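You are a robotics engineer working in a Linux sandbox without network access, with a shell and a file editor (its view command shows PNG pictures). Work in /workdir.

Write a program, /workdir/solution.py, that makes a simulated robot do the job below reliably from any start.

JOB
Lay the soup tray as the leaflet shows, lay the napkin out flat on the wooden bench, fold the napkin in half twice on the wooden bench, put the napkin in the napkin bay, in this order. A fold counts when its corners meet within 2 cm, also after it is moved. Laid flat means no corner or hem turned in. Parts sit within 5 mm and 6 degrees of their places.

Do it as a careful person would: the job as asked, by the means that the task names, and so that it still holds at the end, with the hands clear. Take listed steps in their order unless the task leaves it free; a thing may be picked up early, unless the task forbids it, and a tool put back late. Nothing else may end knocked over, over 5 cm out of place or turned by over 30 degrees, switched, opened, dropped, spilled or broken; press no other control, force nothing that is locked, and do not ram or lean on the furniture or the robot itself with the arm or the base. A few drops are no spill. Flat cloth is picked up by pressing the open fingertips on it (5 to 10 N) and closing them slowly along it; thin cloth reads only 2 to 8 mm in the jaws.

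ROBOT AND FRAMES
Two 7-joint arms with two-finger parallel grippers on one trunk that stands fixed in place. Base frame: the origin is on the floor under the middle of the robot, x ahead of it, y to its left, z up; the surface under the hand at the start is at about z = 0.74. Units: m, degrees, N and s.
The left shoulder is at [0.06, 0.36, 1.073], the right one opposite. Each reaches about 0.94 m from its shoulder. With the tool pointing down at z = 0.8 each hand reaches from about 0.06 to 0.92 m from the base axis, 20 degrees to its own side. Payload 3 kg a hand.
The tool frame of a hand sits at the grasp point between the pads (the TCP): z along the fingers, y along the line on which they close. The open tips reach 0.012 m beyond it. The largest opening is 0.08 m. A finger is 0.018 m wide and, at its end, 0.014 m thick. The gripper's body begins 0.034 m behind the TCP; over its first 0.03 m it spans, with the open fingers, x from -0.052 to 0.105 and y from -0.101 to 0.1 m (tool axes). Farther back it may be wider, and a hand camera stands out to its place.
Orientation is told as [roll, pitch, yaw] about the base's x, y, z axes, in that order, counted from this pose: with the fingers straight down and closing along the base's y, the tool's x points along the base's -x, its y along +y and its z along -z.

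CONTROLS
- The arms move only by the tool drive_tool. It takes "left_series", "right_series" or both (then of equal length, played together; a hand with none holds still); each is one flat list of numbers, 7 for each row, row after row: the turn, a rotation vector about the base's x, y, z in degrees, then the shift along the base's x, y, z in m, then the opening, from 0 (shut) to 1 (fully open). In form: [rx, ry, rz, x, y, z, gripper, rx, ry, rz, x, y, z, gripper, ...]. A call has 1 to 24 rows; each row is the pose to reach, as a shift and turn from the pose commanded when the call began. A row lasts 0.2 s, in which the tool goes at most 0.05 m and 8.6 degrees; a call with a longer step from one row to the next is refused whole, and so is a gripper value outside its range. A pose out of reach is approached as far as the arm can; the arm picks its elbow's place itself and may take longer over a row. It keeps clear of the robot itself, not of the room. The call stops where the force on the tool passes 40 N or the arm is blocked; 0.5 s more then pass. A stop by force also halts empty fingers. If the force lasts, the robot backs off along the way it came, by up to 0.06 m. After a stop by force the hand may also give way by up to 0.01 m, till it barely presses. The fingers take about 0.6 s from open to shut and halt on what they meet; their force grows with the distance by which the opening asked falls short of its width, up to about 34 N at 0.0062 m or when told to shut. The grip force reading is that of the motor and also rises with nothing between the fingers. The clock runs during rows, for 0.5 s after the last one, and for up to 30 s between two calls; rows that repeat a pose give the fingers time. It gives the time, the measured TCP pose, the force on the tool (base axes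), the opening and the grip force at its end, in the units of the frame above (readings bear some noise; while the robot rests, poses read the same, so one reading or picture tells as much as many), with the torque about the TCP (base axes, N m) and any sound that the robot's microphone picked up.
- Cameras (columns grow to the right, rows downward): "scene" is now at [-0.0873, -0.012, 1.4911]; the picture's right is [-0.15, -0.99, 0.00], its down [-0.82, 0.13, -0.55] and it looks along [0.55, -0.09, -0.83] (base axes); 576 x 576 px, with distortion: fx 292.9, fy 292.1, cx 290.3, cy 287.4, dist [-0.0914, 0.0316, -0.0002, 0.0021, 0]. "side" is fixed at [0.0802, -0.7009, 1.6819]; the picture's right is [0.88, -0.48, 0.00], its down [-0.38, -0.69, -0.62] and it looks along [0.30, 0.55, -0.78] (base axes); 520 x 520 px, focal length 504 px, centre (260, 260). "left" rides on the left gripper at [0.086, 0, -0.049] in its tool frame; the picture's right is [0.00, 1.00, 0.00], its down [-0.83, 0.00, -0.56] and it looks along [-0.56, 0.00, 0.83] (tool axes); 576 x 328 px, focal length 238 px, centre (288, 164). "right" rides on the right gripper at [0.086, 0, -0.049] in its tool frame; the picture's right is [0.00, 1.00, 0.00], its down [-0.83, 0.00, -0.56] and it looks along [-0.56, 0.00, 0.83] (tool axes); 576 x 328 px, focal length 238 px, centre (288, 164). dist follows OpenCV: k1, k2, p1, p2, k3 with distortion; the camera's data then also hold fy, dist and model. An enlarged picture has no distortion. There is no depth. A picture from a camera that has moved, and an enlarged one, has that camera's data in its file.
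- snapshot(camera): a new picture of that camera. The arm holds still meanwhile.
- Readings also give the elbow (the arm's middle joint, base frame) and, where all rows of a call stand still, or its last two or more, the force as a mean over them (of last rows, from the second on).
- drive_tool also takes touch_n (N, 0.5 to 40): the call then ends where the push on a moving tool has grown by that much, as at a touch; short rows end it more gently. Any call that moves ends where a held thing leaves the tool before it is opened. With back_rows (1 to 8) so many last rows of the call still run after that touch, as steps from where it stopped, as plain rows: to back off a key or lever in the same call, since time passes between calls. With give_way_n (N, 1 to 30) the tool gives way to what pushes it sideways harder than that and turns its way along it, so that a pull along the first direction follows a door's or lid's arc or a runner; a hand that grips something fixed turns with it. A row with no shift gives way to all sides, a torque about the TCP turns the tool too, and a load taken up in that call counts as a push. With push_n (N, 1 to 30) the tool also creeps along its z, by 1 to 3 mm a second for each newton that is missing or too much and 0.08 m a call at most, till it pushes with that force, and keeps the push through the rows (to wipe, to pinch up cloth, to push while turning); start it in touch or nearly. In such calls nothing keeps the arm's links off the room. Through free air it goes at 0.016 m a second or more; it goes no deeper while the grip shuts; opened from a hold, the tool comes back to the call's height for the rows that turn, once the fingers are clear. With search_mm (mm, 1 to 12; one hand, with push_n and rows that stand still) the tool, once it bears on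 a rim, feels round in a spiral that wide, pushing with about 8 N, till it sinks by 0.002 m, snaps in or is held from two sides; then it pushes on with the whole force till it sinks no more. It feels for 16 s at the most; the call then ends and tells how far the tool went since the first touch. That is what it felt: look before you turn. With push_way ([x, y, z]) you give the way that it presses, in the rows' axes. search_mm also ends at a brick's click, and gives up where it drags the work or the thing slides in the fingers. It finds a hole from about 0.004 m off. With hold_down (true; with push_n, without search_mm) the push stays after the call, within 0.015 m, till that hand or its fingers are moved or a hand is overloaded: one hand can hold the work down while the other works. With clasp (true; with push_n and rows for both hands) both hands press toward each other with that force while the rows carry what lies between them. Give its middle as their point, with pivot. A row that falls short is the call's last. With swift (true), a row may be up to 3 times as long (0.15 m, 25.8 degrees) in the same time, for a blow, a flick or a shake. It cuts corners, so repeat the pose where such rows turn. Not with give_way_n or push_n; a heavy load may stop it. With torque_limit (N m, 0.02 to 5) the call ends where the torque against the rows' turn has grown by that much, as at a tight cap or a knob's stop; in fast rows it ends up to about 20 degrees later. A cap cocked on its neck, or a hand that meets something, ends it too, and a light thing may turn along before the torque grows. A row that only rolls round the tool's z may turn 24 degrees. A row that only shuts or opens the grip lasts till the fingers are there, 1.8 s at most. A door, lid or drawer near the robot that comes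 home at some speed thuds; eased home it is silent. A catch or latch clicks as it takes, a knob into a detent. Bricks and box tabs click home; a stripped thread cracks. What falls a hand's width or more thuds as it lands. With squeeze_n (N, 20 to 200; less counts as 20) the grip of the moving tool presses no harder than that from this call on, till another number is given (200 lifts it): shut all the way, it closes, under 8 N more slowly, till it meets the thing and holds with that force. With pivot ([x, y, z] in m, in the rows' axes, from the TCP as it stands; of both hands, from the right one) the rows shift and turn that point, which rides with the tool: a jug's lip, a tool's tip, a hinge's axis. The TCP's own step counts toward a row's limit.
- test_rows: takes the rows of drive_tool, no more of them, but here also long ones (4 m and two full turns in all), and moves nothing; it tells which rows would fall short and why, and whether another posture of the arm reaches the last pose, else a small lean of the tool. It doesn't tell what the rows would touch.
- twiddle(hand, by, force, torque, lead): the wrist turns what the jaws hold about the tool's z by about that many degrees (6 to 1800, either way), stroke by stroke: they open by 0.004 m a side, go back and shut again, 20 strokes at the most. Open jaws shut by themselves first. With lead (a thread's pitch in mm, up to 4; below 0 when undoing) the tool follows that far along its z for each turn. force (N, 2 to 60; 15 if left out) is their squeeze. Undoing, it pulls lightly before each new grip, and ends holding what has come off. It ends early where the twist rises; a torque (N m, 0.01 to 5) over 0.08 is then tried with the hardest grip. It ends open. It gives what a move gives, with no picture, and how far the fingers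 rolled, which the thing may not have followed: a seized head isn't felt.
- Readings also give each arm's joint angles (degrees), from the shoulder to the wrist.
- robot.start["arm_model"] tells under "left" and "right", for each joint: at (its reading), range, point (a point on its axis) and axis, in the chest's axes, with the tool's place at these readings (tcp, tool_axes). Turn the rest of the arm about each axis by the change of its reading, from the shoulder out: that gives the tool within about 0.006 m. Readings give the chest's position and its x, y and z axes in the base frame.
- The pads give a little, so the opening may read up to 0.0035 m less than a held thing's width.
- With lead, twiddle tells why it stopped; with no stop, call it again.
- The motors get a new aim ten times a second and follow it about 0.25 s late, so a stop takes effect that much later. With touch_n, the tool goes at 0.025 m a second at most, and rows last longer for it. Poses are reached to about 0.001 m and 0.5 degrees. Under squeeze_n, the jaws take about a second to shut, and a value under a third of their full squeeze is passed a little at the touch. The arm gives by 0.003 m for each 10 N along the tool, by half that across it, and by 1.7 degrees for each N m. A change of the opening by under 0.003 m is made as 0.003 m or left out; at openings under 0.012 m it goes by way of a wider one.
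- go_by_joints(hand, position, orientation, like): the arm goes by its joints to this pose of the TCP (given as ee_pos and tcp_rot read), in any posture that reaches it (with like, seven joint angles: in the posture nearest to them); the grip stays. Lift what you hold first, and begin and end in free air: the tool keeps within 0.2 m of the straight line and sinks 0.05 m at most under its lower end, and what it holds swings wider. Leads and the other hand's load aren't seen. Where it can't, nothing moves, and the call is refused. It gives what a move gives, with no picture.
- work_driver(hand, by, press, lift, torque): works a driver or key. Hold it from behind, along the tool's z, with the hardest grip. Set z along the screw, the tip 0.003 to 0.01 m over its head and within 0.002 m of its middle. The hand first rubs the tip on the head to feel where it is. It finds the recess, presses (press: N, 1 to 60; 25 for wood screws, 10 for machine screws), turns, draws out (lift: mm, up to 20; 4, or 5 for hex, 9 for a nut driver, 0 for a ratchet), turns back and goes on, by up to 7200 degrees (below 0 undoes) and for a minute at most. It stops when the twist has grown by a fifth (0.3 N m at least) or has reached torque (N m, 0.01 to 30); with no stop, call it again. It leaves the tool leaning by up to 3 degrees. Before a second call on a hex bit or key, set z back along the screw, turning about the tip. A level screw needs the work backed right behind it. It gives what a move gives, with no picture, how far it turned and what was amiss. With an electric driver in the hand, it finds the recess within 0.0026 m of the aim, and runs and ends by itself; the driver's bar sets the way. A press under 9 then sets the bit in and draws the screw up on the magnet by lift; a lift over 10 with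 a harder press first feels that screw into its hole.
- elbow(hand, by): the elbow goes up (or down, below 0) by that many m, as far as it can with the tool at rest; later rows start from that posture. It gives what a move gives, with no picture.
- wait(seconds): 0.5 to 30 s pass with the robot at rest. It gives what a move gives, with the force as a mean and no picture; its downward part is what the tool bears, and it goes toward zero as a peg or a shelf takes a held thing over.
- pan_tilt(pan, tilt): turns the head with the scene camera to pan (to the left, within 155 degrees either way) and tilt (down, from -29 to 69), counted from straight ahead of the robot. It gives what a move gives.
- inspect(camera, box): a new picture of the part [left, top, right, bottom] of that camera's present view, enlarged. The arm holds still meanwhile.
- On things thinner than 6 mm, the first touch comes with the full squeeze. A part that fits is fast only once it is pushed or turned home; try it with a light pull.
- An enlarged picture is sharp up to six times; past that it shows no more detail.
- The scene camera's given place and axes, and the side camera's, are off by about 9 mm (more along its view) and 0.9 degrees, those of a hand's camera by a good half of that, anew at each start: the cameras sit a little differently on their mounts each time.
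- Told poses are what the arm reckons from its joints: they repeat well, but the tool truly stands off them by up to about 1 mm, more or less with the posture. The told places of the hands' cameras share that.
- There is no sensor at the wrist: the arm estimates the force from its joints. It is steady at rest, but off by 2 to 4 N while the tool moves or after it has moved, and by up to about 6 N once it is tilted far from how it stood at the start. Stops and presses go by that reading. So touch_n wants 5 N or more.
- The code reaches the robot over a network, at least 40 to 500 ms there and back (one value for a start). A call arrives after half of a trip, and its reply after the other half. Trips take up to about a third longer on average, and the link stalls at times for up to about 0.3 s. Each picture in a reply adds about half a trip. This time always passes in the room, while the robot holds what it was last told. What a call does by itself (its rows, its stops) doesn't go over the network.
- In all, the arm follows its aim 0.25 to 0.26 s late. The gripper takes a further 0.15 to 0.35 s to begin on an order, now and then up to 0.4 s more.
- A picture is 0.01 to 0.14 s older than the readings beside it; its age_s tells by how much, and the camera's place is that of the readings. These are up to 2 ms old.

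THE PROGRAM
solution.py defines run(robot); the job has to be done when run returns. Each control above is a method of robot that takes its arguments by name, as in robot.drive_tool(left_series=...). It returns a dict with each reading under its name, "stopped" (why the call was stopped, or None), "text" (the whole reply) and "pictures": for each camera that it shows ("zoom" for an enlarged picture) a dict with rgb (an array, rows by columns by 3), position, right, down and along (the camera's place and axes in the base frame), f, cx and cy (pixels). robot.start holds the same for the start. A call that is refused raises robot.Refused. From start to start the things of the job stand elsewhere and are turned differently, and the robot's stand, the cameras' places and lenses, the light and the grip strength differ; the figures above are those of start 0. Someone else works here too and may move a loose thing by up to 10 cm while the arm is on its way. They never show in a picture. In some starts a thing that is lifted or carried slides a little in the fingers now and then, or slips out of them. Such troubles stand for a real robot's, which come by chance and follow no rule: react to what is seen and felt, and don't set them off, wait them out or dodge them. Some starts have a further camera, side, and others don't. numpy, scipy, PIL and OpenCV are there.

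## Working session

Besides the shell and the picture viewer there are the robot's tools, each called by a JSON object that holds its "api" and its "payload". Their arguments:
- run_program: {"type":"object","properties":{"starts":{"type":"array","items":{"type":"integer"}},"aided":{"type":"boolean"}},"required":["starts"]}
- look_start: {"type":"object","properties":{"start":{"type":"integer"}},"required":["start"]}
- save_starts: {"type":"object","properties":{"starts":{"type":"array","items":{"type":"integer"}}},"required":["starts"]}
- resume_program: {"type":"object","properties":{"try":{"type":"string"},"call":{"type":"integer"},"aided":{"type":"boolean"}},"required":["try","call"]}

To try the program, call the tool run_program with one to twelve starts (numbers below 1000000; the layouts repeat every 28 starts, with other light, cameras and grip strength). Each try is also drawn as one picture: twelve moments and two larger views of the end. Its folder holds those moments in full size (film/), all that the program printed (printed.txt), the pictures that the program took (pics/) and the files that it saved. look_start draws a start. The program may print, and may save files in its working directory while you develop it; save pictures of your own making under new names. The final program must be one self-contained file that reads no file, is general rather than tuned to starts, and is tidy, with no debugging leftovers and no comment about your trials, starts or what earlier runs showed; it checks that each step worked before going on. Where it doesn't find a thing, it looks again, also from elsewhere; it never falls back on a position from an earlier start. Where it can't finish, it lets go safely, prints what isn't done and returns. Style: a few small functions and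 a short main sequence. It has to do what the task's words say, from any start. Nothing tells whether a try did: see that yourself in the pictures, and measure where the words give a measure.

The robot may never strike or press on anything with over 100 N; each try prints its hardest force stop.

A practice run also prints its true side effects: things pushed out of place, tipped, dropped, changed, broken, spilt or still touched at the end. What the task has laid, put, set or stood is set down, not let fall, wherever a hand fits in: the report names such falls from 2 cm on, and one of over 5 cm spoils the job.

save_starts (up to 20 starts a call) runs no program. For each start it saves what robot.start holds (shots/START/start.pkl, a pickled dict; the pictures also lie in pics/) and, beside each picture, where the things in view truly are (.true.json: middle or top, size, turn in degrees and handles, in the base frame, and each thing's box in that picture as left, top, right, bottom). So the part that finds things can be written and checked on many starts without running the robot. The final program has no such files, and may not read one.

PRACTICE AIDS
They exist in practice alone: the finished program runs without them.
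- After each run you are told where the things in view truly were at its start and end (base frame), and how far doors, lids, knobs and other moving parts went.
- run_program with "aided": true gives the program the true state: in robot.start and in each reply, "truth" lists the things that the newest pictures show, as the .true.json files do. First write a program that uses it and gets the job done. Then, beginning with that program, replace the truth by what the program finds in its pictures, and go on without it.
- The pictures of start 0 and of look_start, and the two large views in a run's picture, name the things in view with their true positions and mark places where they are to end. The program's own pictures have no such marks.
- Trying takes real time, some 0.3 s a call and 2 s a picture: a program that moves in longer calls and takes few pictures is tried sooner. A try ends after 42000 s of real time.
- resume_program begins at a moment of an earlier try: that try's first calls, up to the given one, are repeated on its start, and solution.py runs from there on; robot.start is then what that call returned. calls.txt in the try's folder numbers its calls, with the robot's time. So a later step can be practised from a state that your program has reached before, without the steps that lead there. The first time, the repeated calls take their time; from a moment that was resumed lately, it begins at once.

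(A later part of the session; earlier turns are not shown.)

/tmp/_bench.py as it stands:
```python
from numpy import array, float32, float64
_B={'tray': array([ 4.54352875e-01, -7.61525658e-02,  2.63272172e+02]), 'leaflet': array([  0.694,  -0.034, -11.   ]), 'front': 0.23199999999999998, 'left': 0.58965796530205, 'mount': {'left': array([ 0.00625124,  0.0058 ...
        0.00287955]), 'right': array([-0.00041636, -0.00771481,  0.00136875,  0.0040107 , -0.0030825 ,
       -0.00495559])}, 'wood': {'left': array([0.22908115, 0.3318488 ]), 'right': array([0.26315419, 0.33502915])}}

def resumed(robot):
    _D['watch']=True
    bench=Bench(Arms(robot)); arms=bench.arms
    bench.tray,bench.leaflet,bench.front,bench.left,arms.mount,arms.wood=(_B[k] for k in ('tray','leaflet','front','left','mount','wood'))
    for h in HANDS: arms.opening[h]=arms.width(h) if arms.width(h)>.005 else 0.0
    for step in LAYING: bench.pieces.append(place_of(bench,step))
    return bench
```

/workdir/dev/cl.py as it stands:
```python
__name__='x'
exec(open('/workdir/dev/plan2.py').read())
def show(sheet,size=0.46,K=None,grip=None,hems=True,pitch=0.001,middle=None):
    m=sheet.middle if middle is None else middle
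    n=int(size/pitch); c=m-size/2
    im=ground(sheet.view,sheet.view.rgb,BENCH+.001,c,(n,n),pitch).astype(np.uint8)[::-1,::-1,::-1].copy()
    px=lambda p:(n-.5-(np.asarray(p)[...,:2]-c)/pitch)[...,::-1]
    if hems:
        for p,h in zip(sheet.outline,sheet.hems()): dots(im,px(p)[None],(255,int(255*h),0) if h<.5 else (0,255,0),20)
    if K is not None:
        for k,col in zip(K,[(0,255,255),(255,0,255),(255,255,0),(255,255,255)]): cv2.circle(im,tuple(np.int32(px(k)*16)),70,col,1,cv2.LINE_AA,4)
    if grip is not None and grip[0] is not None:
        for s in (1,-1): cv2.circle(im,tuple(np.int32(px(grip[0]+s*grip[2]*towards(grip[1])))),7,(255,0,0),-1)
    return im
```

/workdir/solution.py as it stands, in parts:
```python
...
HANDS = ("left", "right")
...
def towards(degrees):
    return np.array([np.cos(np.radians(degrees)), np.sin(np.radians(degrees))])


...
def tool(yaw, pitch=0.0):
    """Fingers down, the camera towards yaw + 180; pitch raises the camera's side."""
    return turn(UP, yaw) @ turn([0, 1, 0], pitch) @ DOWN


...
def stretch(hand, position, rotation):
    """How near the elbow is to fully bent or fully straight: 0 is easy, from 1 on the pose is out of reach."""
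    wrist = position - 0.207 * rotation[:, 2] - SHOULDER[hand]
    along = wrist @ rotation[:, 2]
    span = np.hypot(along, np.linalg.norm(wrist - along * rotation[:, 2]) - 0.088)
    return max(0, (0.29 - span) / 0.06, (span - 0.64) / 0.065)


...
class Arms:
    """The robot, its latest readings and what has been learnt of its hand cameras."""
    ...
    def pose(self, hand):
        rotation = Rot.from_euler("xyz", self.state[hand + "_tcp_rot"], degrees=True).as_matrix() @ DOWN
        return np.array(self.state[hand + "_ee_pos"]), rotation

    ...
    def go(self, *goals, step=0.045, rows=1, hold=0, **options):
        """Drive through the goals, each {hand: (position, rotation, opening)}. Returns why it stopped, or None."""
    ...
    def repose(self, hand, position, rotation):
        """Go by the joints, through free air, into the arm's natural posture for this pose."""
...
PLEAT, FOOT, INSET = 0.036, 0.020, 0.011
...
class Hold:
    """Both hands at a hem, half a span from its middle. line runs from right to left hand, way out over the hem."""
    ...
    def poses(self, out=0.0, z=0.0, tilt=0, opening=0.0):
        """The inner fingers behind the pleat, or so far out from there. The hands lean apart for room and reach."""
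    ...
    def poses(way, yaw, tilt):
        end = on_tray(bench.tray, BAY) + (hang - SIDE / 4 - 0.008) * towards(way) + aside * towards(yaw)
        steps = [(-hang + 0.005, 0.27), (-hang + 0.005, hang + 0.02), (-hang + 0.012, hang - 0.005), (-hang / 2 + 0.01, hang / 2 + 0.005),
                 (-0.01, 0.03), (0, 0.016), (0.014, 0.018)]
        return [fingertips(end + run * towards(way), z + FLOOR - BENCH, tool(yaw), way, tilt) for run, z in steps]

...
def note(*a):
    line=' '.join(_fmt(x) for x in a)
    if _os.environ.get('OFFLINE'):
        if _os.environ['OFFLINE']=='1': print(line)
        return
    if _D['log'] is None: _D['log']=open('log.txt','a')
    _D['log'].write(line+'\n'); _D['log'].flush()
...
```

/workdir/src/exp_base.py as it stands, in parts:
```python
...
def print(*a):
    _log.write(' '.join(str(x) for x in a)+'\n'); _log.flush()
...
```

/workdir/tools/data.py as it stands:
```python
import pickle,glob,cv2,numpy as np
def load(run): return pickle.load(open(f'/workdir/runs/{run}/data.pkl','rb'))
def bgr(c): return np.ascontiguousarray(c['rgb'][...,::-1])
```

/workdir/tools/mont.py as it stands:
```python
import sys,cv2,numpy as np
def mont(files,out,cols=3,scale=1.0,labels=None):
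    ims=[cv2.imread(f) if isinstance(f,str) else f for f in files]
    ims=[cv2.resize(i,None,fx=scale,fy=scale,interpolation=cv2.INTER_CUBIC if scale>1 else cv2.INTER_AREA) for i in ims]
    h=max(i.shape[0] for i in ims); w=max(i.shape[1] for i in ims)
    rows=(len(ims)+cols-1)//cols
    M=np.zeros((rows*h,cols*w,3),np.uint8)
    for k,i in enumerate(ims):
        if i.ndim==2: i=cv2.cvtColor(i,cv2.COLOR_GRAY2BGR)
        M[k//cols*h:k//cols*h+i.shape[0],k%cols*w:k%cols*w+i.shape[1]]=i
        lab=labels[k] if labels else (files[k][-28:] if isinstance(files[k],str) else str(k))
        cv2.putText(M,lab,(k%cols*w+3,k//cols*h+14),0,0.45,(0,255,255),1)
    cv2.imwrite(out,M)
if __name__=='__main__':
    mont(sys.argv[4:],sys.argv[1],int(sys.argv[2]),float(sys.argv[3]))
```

```bash
cd /workdir; cat > dev/t15.py <<'EOF'
import re,glob,sys,numpy as np
np.set_printoptions(suppress=True,precision=1,linewidth=200)
rows=[]
def parse(l):
    out={}
    for m in re.finditer(r'\((l|r) \[(.*?)\] \[(.*?)\] err \S+ \[(.*?)\] (\S+) (\S+)\)',l):
        out[m[1]]=(np.array(m[2].split(),float),np.array(m[3].split(),float),np.array(m[4].split(),float),float(m[5]),float(m[6]))
    return out
for f in glob.glob('runs/%s_start*/log.txt'%sys.argv[1]):
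    L=open(f).read().splitlines()
    for i,l in enumerate(L):
        if l.startswith('  pinched'):
            j=i-1
            while 'push_n' not in L[j]: j-=1
            k=j
            while 'push_n' in L[k]: k-=1
            pre,press,close,last=parse(L[k]),parse(L[j-1]),parse(L[j]),parse(L[i-1])
            for h in close:
                if h in pre and h in press:
                    rows.append((h=='l',len(close),pre[h][2][2],1000*(pre[h][0][2]-press[h][0][2]),press[h][2][2],1000*(press[h][0][2]-close[h][0][2]),close[h][2][2],1000*last[h][3]))
R=np.array(rows)
for h in (1,0):
  for n in (1,2):
    Q=R[(R[:,0]==h)&(R[:,1]==n)]
    if len(Q)==0: continue
    print('left' if h else 'right',n,len(Q),'miss',(Q[:,7]<.5).sum(),'mean ok',Q[Q[:,7]>=.5,2:].mean(0),'mean miss',Q[Q[:,7]<.5,2:].mean(0) if (Q[:,7]<.5).any() else '')
for lo,hi in ((-9,1),(1,2),(2,3),(3,4),(4,5),(5,7),(7,30)):
    Q=R[(R[:,5]>=lo)&(R[:,5]<hi)]; print('sink in close',lo,hi,len(Q),'miss',(Q[:,7]<.5).sum())
print(R[R[:,7]<.5])
EOF
python dev/t15.py 060
```

```text
left 1 99 miss 14 mean ok [-0.2 10.2  1.4  2.5  5.1  2.7] mean miss [0.7 7.8 1.3 5.4 7.4 0. ]
left 2 68 miss 11 mean ok [-0.4  8.8  4.4  0.7  5.1  2.5] mean miss [0.3 7.6 3.3 2.7 5.8 0. ]
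right 2 68 miss 3 mean ok [0.1 8.8 2.7 1.2 5.4 2.3] mean miss [0.4 8.1 2.3 2.  5.9 0. ]
sink in close -9 1 122 miss 8
sink in close 1 2 21 miss 1
sink in close 2 3 22 miss 2
sink in close 3 4 21 miss 3
sink in close 4 5 17 miss 3
sink in close 5 7 21 miss 6
sink in close 7 30 11 miss 5
[[ 1.   1.   0.2  9.3 -0.5  5.2  5.9  0. ]
 [ 0.   2.   0.1  9.7  0.5  0.6  4.9  0. ]
 [ 1.   1.   0.2 10.6 -0.2  3.7  6.   0. ]
 [ 1.   1.  -0.8 10.6 -0.5  3.9  5.7  0. ]
 [ 1.   2.   2.6  3.2  2.7  6.   5.8  0. ]
 [ 1.   2.   0.1  9.5  0.7  0.6  7.2  0. ]
 [ 1.   1.   1.3  5.8  1.8  8.8  7.2  0. ]
 [ 1.   2.   1.   6.3  1.3  4.2  6.4  0. ]
 [ 1.   1.   0.8  6.   2.8  6.7  6.4  0. ]
 [ 1.   1.  -1.1 10.3  1.   1.6  6.9  0. ]
 [ 1.   2.  -1.8 10.4  2.4 -0.1  4.9  0. ]
 [ 1.   1.   0.2  9.3  1.5  5.1 28.3  0. ]
 [ 1.   1.  -0.7 12.2  0.7  2.   5.5  0. ]
 [ 0.   2.   1.4  5.   3.   5.5  6.5  0. ]
 [ 1.   1.   1.1  4.3  1.4  4.7  5.6  0. ]
 [ 1.   2.   3.4  4.7  1.7  5.1  5.7  0. ]
 [ 1.   1.   2.1  3.8  3.8  7.9  1.6  0. ]
 [ 1.   2.   1.2  5.5  1.9  4.3  3.4  0. ]
 [ 1.   1.   3.4  3.3  3.2 10.2  7.7  0. ]
 [ 1.   1.   2.4  4.2  1.8  9.9  5.5  0. ]
 [ 1.   2.   0.6 10.1  1.3  0.3  5.8  0. ]
 [ 1.   2.   0.6  1.7  6.   9.3  6.3  0. ]
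 [ 1.   2.  -1.5 10.3  7.3  0.   5.5  0. ]
 [ 1.   1.  -0.2 10.7  0.5  2.1  6.3  0. ]
 [ 1.   1.   0.7  8.9  0.9  3.7  5.3  0. ]
 [ 0.   2.  -0.2  9.7  3.4  0.   6.2  0. ]
 [ 1.   2.  -2.3 11.2  8.6 -0.2  5.2  0. ]
 [ 1.   2.  -0.1 11.2  1.9 -0.2  8.1  0. ]]
```

```bash
cd /workdir; awk '/STAGE 0/,/TROUBLE/' runs/060_start3/log.txt | grep -v "^  go\|^repose\|  view" | cut -c1-250 | head -40; ls runs/060_start3/*.jpg | head -40
```

```text
STAGE 0 t=138 NAP open 0.96 top 0.754 d [302, 285, 293, 296, 415, 416] K [[713, 493, 741], [696, 192, 751], [412, 207, 741], [417, 500, 741]]
fold 1 ([0.4133 0.3577] 87.19 1 0.1341) 0.8117 ([0.462 0.3357] 90 1 0.139) 0
  corners (moved [2 -2] err [5 1]) (moved [1 2] err [-4 8])
  pinched (0.002 0.0017) NAP open 0.88 top 0.760 d [300, 253, 291, 263, 396, 389] K [[711, 495, 741], [697, 195, 751], [444, 203, 740], [448, 494, 740]]
  hang (0.002 0.0017) NAP open 0.13 top 1.033 d [300, 241, 289, 224, 391, 356] K [[384, 489, 777], [415, 191, 783], [379, 183, 1021], [379, 471, 1000]]
  half (0.002 0.0017) NAP open 0.54 top 0.815 d [304, 103, 288, 113, 329, 299] K [[437, 490, 741], [458, 187, 741], [542, 184, 801], [541, 471, 781]]
  corners (moved [-24 9] err [1 -2]) (moved [-7 0] err [-3 5])
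  low (0.002 0.0017) NAP open 0.51 top 0.762 d [304, 38, 287, 39, 309, 286] K [[429, 492, 741], [457, 189, 741], [493, 190, 753], [464, 475, 743]]
  down (0.002 0.0017) NAP open 0.50 top 0.756 d [304, 36, 288, 39, 310, 286] K [[429, 493, 741], [455, 190, 741], [491, 189, 742], [464, 476, 741]]
  opened (0.0439 0.0428) NAP open 0.51 top 0.755 d [302, 16, 290, 17, 306, 287] K [[418, 492, 741], [433, 190, 741], [449, 188, 741], [427, 477, 741]]
  OFF (((5 -5 1) (13 9 1)) ((0 -8 1) (16 -5 1)))
 sheet v19 share 0.488 whole 1 [0.5008 0.3472] NAP open 0.51 top 0.754 d [302, 16, 287, 14, 301, 289] K [[418, 492, 741], [433, 190, 741], [448, 193, 745], [424, 479, 743]]
strip [0.2958 0.1458 0.3029 0.1464] [0.0164 0.0206] 0.4881
STAGE 1 t=185 NAP open 0.51 top 0.754 d [302, 16, 287, 14, 301, 289] K [[418, 492, 741], [433, 190, 741], [448, 193, 745], [424, 479, 743]]
edge -0.04489 -2.516 [0.5669 0.5048 0.4218 0.487 0.4348 0.1915 0.5802 0.2021]
 sheet v20 share 0.492 whole 1 [0.5005 0.3861] NAP open 0.51 top 0.754 d [304, 15, 288, 15, 302, 290] K [[420, 534, 741], [432, 230, 741], [446, 233, 746], [425, 520, 743]]
edge -0.007303 -2.151 [0.5684 0.5407 0.423 0.5262 0.4341 0.2306 0.5798 0.238]
 sheet v21 share 0.462 whole 1 [0.5015 0.4106] NAP open 0.50 top 0.753 d [295, 15, 289, 21, 293, 292] K [[425, 558, 718], [429, 264, 741], [443, 267, 746], [428, 556, 739]]
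edge 0.02611 -0.4825 [0.5737 0.5725 0.428 0.5612 0.4305 0.2655 0.5762 0.2696]
  face (0.0027 0.0796) NAP open 0.50 top 0.761 d [300, 15, 289, 22, 297, 292] K [[435, 569, 731], [428, 269, 741], [442, 272, 746], [428, 561, 750]]
  turned (0.0027 0.0796) NAP open 0.24 top 0.779 d [40, 16, 14, 35, 39, 15] K [[430, 292, 771], [429, 265, 741], [444, 266, 746], [434, 261, 755]]
  open (0.0156 0.0796) NAP open 0.25 top 0.775 d [35, 16, 14, 31, 35, 10] K [[428, 279, 773], [429, 265, 741], [444, 266, 745], [432, 260, 749]]
 sheet v22 share 0.201 whole 1 [0.5021 0.2947] NAP open 0.21 top 0.786 d [12, 15, 25, 15, 15, 26] K [[433, 272, 749], [428, 265, 741], [443, 264, 742], [436, 276, 763]]
quarter [0.12 0.1611 0.1111 0.1428] 0.201
STAGE 2 t=234 NAP open 0.21 top 0.786 d [12, 15, 25, 15, 15, 26] K [[433, 272, 749], [428, 265, 741], [443, 264, 742], [436, 276, 763]]
TROUBLE the second fold is not even
runs/060_start3/s001_low_l.jpg
runs/060_start3/s001_low_r.jpg
runs/060_start3/s002_down_l.jpg
runs/060_start3/s002_down_r.jpg
runs/060_start3/s003_opened_l.jpg
runs/060_start3/s003_opened_r.jpg
runs/060_start3/s004_low_l.jpg
runs/060_start3/s004_low_r.jpg
runs/060_start3/s005_down_l.jpg
runs/060_start3/s005_down_r.jpg
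runs/060_start3/s006_opened_l.jpg
runs/060_start3/s006_opened_r.jpg
runs/060_start3/s007_face_l.jpg
runs/060_start3/s008_turned_l.jpg
```

```bash
cd /workdir; cat dev/lib.py | head -40; cat dev/sheets.py; python - <<'EOF'
import pickle,cv2,numpy as np
ims=[]
for n in (14,19,21,22):
    p=pickle.load(open('runs/060_start3/view%03d.pkl'%n,'rb')); im=cv2.imdecode(p['rgb'],1)[...,::-1]; cv2.imwrite('view/t%d.png'%n,im)
EOF
python tools/mont.py view/a.png 3 1 view/t14.png runs/060_start3/s004_low_l.jpg runs/060_start3/s006_opened_l.jpg view/t19.png view/t21.png runs/060_start3/s007_face_l.jpg runs/060_start3/s008_turned_l.jpg view/t22.png runs/060_start3/s006_opened_r.jpg
```

```text
import sys,glob,time,pickle,os; sys.path.insert(0,'/workdir/tools')
os.environ.setdefault('OFFLINE','1')
from data import load,bgr
from mont import mont
from truth import truth
_src=''.join(open(f).read() for f in sorted(glob.glob('/workdir/part/*.py')))+open('/workdir/dev/hooks.py').read()
open('/tmp/_all.py','w').write(_src)
exec(compile(_src,'/tmp/_all.py','exec'))
DEV=_D
def dots(im,uv,col=(0,255,0),r=10):
    for u in np.clip(uv,-100,2000): cv2.circle(im,(int((u[0]-.5)*16),int((u[1]-.5)*16)),r,col,-1,cv2.LINE_AA,4)
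KIND=_KIND
def rundir(run): return sorted(glob.glob('/workdir/runs/%s*'%run),key=len)[0]
def getview(run,n):
    c=pickle.load(open('%s/view%03d.pkl'%(rundir(run),n),'rb')); c['rgb']=cv2.imdecode(c['rgb'],1)
    v=View(c,c['mount'],c['wood']); p,R=c['tcp']; DEV['truth']=c['truth']
    for f in fingers(c['width']): v.free&=~v.cover(f@R.T+p,7)
    return v
"""sheets.py scale run... : every top view of the napkin with the grip chosen"""
exec(open('/workdir/dev/cl.py').read())
import re,ast
def sheets(run):
    out=[]
    for line in open(rundir(run)+'/log.txt'):
        m=re.match(r' sheet v(\d+) share (\S+) whole (\d) \[(\S+) (\S+)\] (.*)',line)
        if m:
            K=np.array(ast.literal_eval(m[6].split(' K ')[1]))/1000 if ' K ' in m[6] else None
            out.append(dict(n=int(m[1]),share=float(m[2]),mid=np.array([float(m[4]),float(m[5])]),K=K,grip=None,txt=''))
        m=re.match(r'(choice \S+ \(|fold 1 )\(\[(\S+) (\S+)\] (\S+) \S+ (\S+)\) (.*)',line)
        if m: out[-1]['grip']=(np.array([float(m[2]),float(m[3])]),float(m[4]),float(m[5])); out[-1]['txt']=m[6].split(')')[0][:9]
        m=re.match(r'by one \S+ \(\[(\S+) (\S+)\]',line)
        if m: out[-1]['grip']=(np.array([float(m[1]),float(m[2])]),0,0)
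        if line.startswith('TROUBLE') and out: out[-1]['txt']+=' !'

    return out
if len(sys.argv)>2:
    ims=[];labs=[]
    for run in sys.argv[2:]:
        for d in sheets(run):
            if d['share']<0.06: continue
            sh=Sheet(getview(run,d['n']),d['mid'],BENCH+.001)
            ims.append(cv2.resize(show(sh,0.48,d['K'],d['grip']),(int(sys.argv[1]),)*2,interpolation=cv2.INTER_AREA)); labs.append('%s v%d %.2f %s'%(run.split('start')[1],d['n'],d['share'],d['txt']))
    mont(ims,'/workdir/view/a.png',max(1,1800//int(sys.argv[1])),1,labs)
```

View /workdir/view/a.png

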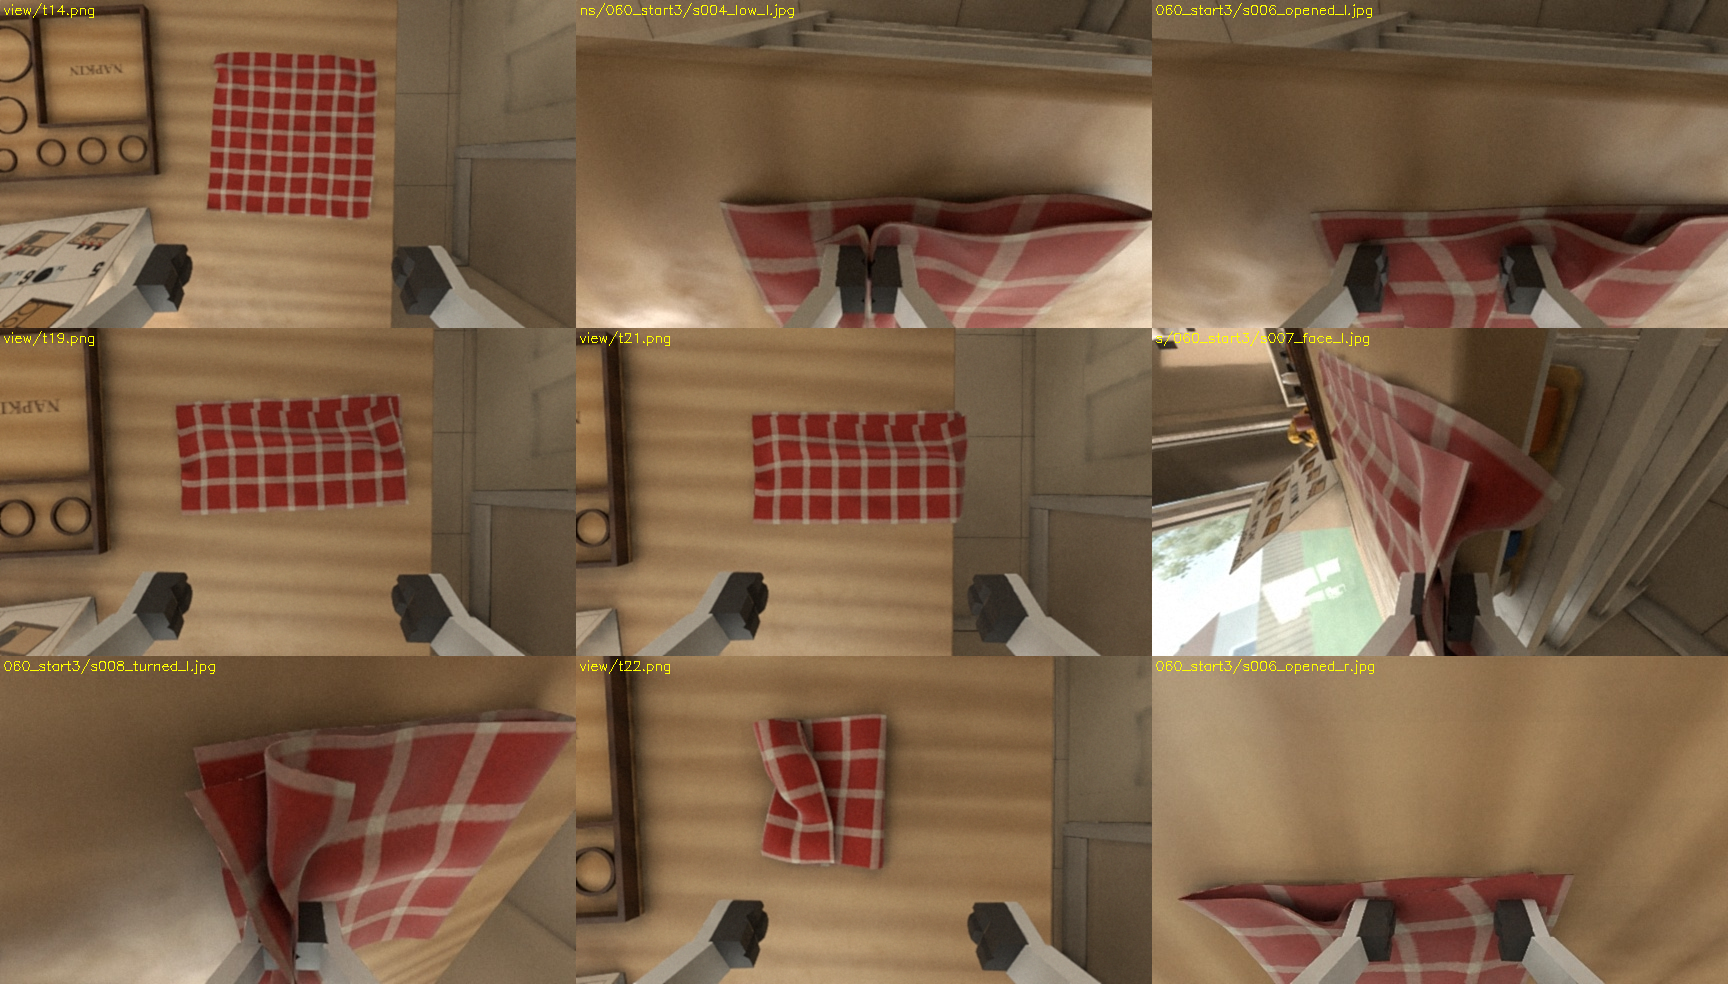

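```bash
cd /workdir; cat dev/exp/e58.py | cut -c1-260; grep -n "def flip" -A32 dev/exp/prim3.py | cut -c1-240; for d in runs/058_*; do echo $d; grep -v "^  go\|^repose\|  view" $d/log.txt | cut -c1-200 | tail -8; done
```

```text
def run(robot):
    bench=resumed(robot); arms=bench.arms
    snap(arms,'begin',[])
    K=_D['K'][:,:2].copy(); order=np.argsort(-K[:,1]); A,B=K[order[:2]].mean(0),K[order[2:]].mean(0)
    B[0]=K[order[2:],0].max()-0.006; A[1]+=0.004
    a=face_grip(bench,A[0]-0.065)
    u=unit(A-B); b=a-u*(2*(a-(A+B)/2)@u)
    flip(bench,a,b)
    let_go(bench,b,heading(b-a))
    sheet=look_at_napkin(bench,b+0.06*u,0.26)
25:def flip(bench,a,b,tilt=60,last=-22):
26-    arms=bench.arms; r=distance(a,b)/2
27-    P=lambda s,z,t:{'left':tipped(a+s*(b-a),z,t)}
28-    arms.go(P(0.04,0.02,tilt-4),P(0.25,0.56*r,tilt/2),P(0.5,r-0.012,0),step=0.02)
29-    snap(arms,'apex',['left'])
30-    arms.go(P(0.75,0.62*r,last),P(0.93,0.035,last),step=0.02)
31-    snap(arms,'over',['left'])
32-def let_go(bench,b,way,z=0.009,last=-22,yaw=0):
33-    arms=bench.arms; w=towards(way)
34-    T=lambda d,h,t=last:tipped(b+d*w,h,-t,way,yaw)
35-    arms.go({'left':T(0,z)},step=0.015,hold=1)
36-    snap(arms,'low',['left'])
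37-    arms.go({'left':(*T(0.004,z+0.002),0.016)},rows=3,hold=2)
38-    snap(arms,'open',['left'])
39-    arms.go({'left':T(0.045,z+0.002)},step=0.012)
40-    arms.go({'left':T(0.05,0.06)},rows=2)
41-    snap(arms,'gone',['left'])
runs/058_start6
  begin (0.0801 0.0403) NAP open 0.47 top 0.761 d [24, 293, 9, 299, 300, 292] K [[594, 312, 743], [617, 318, 747], [618, 610, 725], [618, 610, 734]]
  edge (0.07 0.0403) NAP open 0.47 top 0.761 d [24, 293, 9, 299, 300, 292] K [[594, 312, 743], [617, 318, 747], [618, 610, 725], [618, 610, 734]]
  face (0.0022 0.0403) NAP open 0.48 top 0.761 d [23, 297, 7, 299, 304, 292] K [[595, 312, 743], [617, 318, 747], [615, 615, 738], [617, 610, 742]]
  apex (0.0022 0.0403) NAP open 0.30 top 0.878 d [23, 211, 10, 213, 218, 205] K [[595, 312, 743], [617, 318, 747], [608, 488, 871], [612, 479, 874]]
  over (0.0022 0.0403) NAP open 0.24 top 0.795 d [26, 61, 56, 17, 72, 27] K [[593, 310, 743], [617, 318, 747], [611, 357, 794], [591, 323, 754]]
  low (0.0026 0.0403) NAP open 0.25 top 0.778 d [23, 37, 28, 9, 32, 17] K [[599, 310, 753], [618, 316, 741], [608, 334, 772], [607, 313, 753]]
  open (0.0163 0.0403) NAP open 0.25 top 0.775 d [22, 14, 12, 12, 22, 12] K [[599, 299, 744], [618, 310, 741], [613, 313, 754], [608, 306, 746]]
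 sheet v1 share 0.263 whole 1 [0.5374 0.3622] NAP open 0.25 top 0.769 d [21, 11, 11, 13, 22, 9] K [[599, 283, 742], [618, 293, 741], [614, 296, 751], [610, 289, 744]]
```

```bash
cd /workdir; cat dev/res.sh; cat dev/cloth_run.py; grep -n "def start_no" -A6 -r dev | head -12; cat build.py; cat > dev/exp/e61.py <<'EOF'
def rows_to(arms,seq):
    out={}
    for h in HANDS:
        p0,R0=arms.pose(h)
        out[h+'_series']=[float(v) for poses in seq for v in (*Rot.from_matrix(poses[h][1]@R0.T).as_rotvec(degrees=True),*(poses[h][0]-p0),0.0)]
    return out
def pair(mid,line,half):
    return Hold(np.array(mid)+(PLEAT+FOOT)*towards(line+90),line,1,half)
def run(robot):
    arms=Arms(robot); res=[]
    line=(-10,10,30,50,70,90,110,130,150,170)[start_no(robot)]
    arms.go({'right':(np.array([0.40,-0.2,1.05]),tool(min(line,120)))})
    H=pair((0.5,0.08),line,0.14).poses(z=0.25)
    note('ok',arms.repose('left',*H['left']),arms.repose('right',*H['right']))
    for half in (0.06,0.085,0.11,0.14):
      for x in np.arange(0.32,0.75,0.06):
        for y in np.arange(0.14,0.55,0.06):
            h=pair((x,y),line,half); hi,lo=h.poses(z=0.28),h.poses(z=0.008)
            if min(max(stretch(k,*P[k]) for k in HANDS) for P in (hi,lo))>1.3: continue
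            mid=pair(((x+0.5)/2,(y+0.08)/2),line,half).poses(z=0.25)
            a=robot.test_rows(**rows_to(arms,[mid,hi]))['text']
            b=robot.test_rows(**rows_to(arms,[mid,h.poses(z=0.12),lo]))['text']
            res.append((line,half,x,y,a,b))
        _pickle.dump(res,open('res.pkl','wb'))
EOF
python build.py dev/exp/e61.py; grep -c "def start_no" solution.py
```

```text
#!/bin/bash
# res.sh RUN exp.py : dev build for a resume, with the bench of that run
cd /workdir
python - "$1" <<'P' > /tmp/_bench.py
import sys,pickle,glob,numpy as np
d=pickle.load(open(sorted(glob.glob('/workdir/runs/%s*'%sys.argv[1]),key=len)[0]+'/bench.pkl','rb'))
print('from numpy import array, float32, float64\n_B=%r'%{k:(v if not isinstance(v,np.floating) else float(v)) for k,v in d.items()})
print('''
def resumed(robot):
    _D['watch']=True
    bench=Bench(Arms(robot)); arms=bench.arms
    bench.tray,bench.leaflet,bench.front,bench.left,arms.mount,arms.wood=(_B[k] for k in ('tray','leaflet','front','left','mount','wood'))
    for h in HANDS: arms.opening[h]=arms.width(h) if arms.width(h)>.005 else 0.0
    for step in LAYING: bench.pieces.append(place_of(bench,step))
    return bench
''')
P
python build.py /tmp/_bench.py "${@:2}"
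import re as _re
def start_no(robot):
    m=_re.search(r'start(\d+)',_os.getcwd())
    key=tuple(np.round(robot.start['left_ee_pos'],3))
    return int(m[1]) if m else _STARTS.get(key,0)
def setup(robot):
    _D['watch']=True
    bench=Bench(Arms(robot))
    robot.pan_tilt(pan=22,tilt=52)
    bench.rest("right"); bench.find_tray("left"); bench.find_edges(); bench.rest("left")
    bench.find_tray("right"); bench.find_leaflet(); bench.travel("right",*STANDBY)
    for step in LAYING: bench.pieces.append(place_of(bench,step))
    _pickle.dump(dict(tray=bench.tray,leaflet=bench.leaflet,front=bench.front,left=bench.left,mount=bench.arms.mount,wood=bench.arms.wood),open('bench.pkl','wb'))
    return bench
def run(robot):
    global PLEAT,FOOT
    s=start_no(robot); note('start',s,_os.getcwd())
    v=_ORDER.index(s) if s in _ORDER else 0
    FOOT,PLEAT=((0.020,0.036),(0.017,0.042),(0.013,0.040))[v%3]
    KNOB.update(tilt=(20,0)[v//3%4==3])
    _D['limit']=560; _D['snaps']=('low','down','opened','face','turned','in bay')
    note('knob',KNOB,FOOT,PLEAT)
    bench=setup(robot)
    try: serve_napkin(bench); note('DONE')
    except Unfinished as trouble: note('UNFINISHED',trouble)
    except Exception:
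        import traceback; note('CRASH',traceback.format_exc())
_ORDER=[0,1,3,5,6,11,12,13,15,21,23,25]
_STARTS={(0.496, 0.175, 1.02): 0, (0.518, 0.177, 1.041): 1, (0.601, 0.231, 1.052): 2, (0.539, 0.196, 1.068): 3, (0.577, 0.224, 1.039): 4, (0.5, 0.152, 0.999): 5, (0.602, 0.341, 1.073): 6, (0.406, 0.056, 1.067): 7, (0.508, 0.179, 1.046): 8, (0.632, 0.28, 1.065): 9, (0.546, 0.287, 1.076): 10, (0.437, 0.278, 1.038): 11, (0.613, 0.281, 1.048): 12, (0.541, 0.272, 1.045): 13, (0.594, 0.186, 0.999): 14, (0.601, 0.212, 1.014): 15, (0.477, 0.274, 1.029): 16, (0.605, 0.242, 1.035): 17, (0.596, 0.336, 0.978): 18, (0.629, 0.187, 1.016): 19, (0.54, 0.174, 1.031): 20, (0.581, 0.255, 1.047): 21, (0.65, 0.253, 1.061): 22, (0.619, 0.213, 0.978): 23, (0.637, 0.162, 1.003): 24, (0.577, 0.165, 1.036): 25, (0.564, 0.221, 0.999): 26, (0.492, 0.18, 1.069): 27}
dev/cloth_run.py:2:def start_no(robot):
dev/cloth_run.py-3-    m=_re.search(r'start(\d+)',_os.getcwd())
dev/cloth_run.py-4-    key=tuple(np.round(robot.start['left_ee_pos'],3))
dev/cloth_run.py-5-    return int(m[1]) if m else _STARTS.get(key,0)
dev/cloth_run.py-6-def setup(robot):
dev/cloth_run.py-7-    _D['watch']=True
dev/cloth_run.py-8-    bench=Bench(Arms(robot))
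"""python build.py [final] [extra.py]: join part/*.py into solution.py"""
import glob,sys
src=''.join(open(f).read() for f in sorted(glob.glob('/workdir/part/*.py')))
if 'final' in sys.argv: src=''.join(l for l in src.splitlines(True) if not l.rstrip().endswith('# DEV'))
else:
    src+=open('/workdir/dev/hooks.py').read()
    for f in sys.argv[1:]: src+='\n\n'+open(f).read()
compile(src,'solution.py','exec'); open('/workdir/solution.py','w').write(src); print(len(src.splitlines()),'lines')
1847 lines
0
```

```bash
cd /workdir; python build.py dev/cloth_run.py dev/exp/e61.py
```

```text
1878 lines
```

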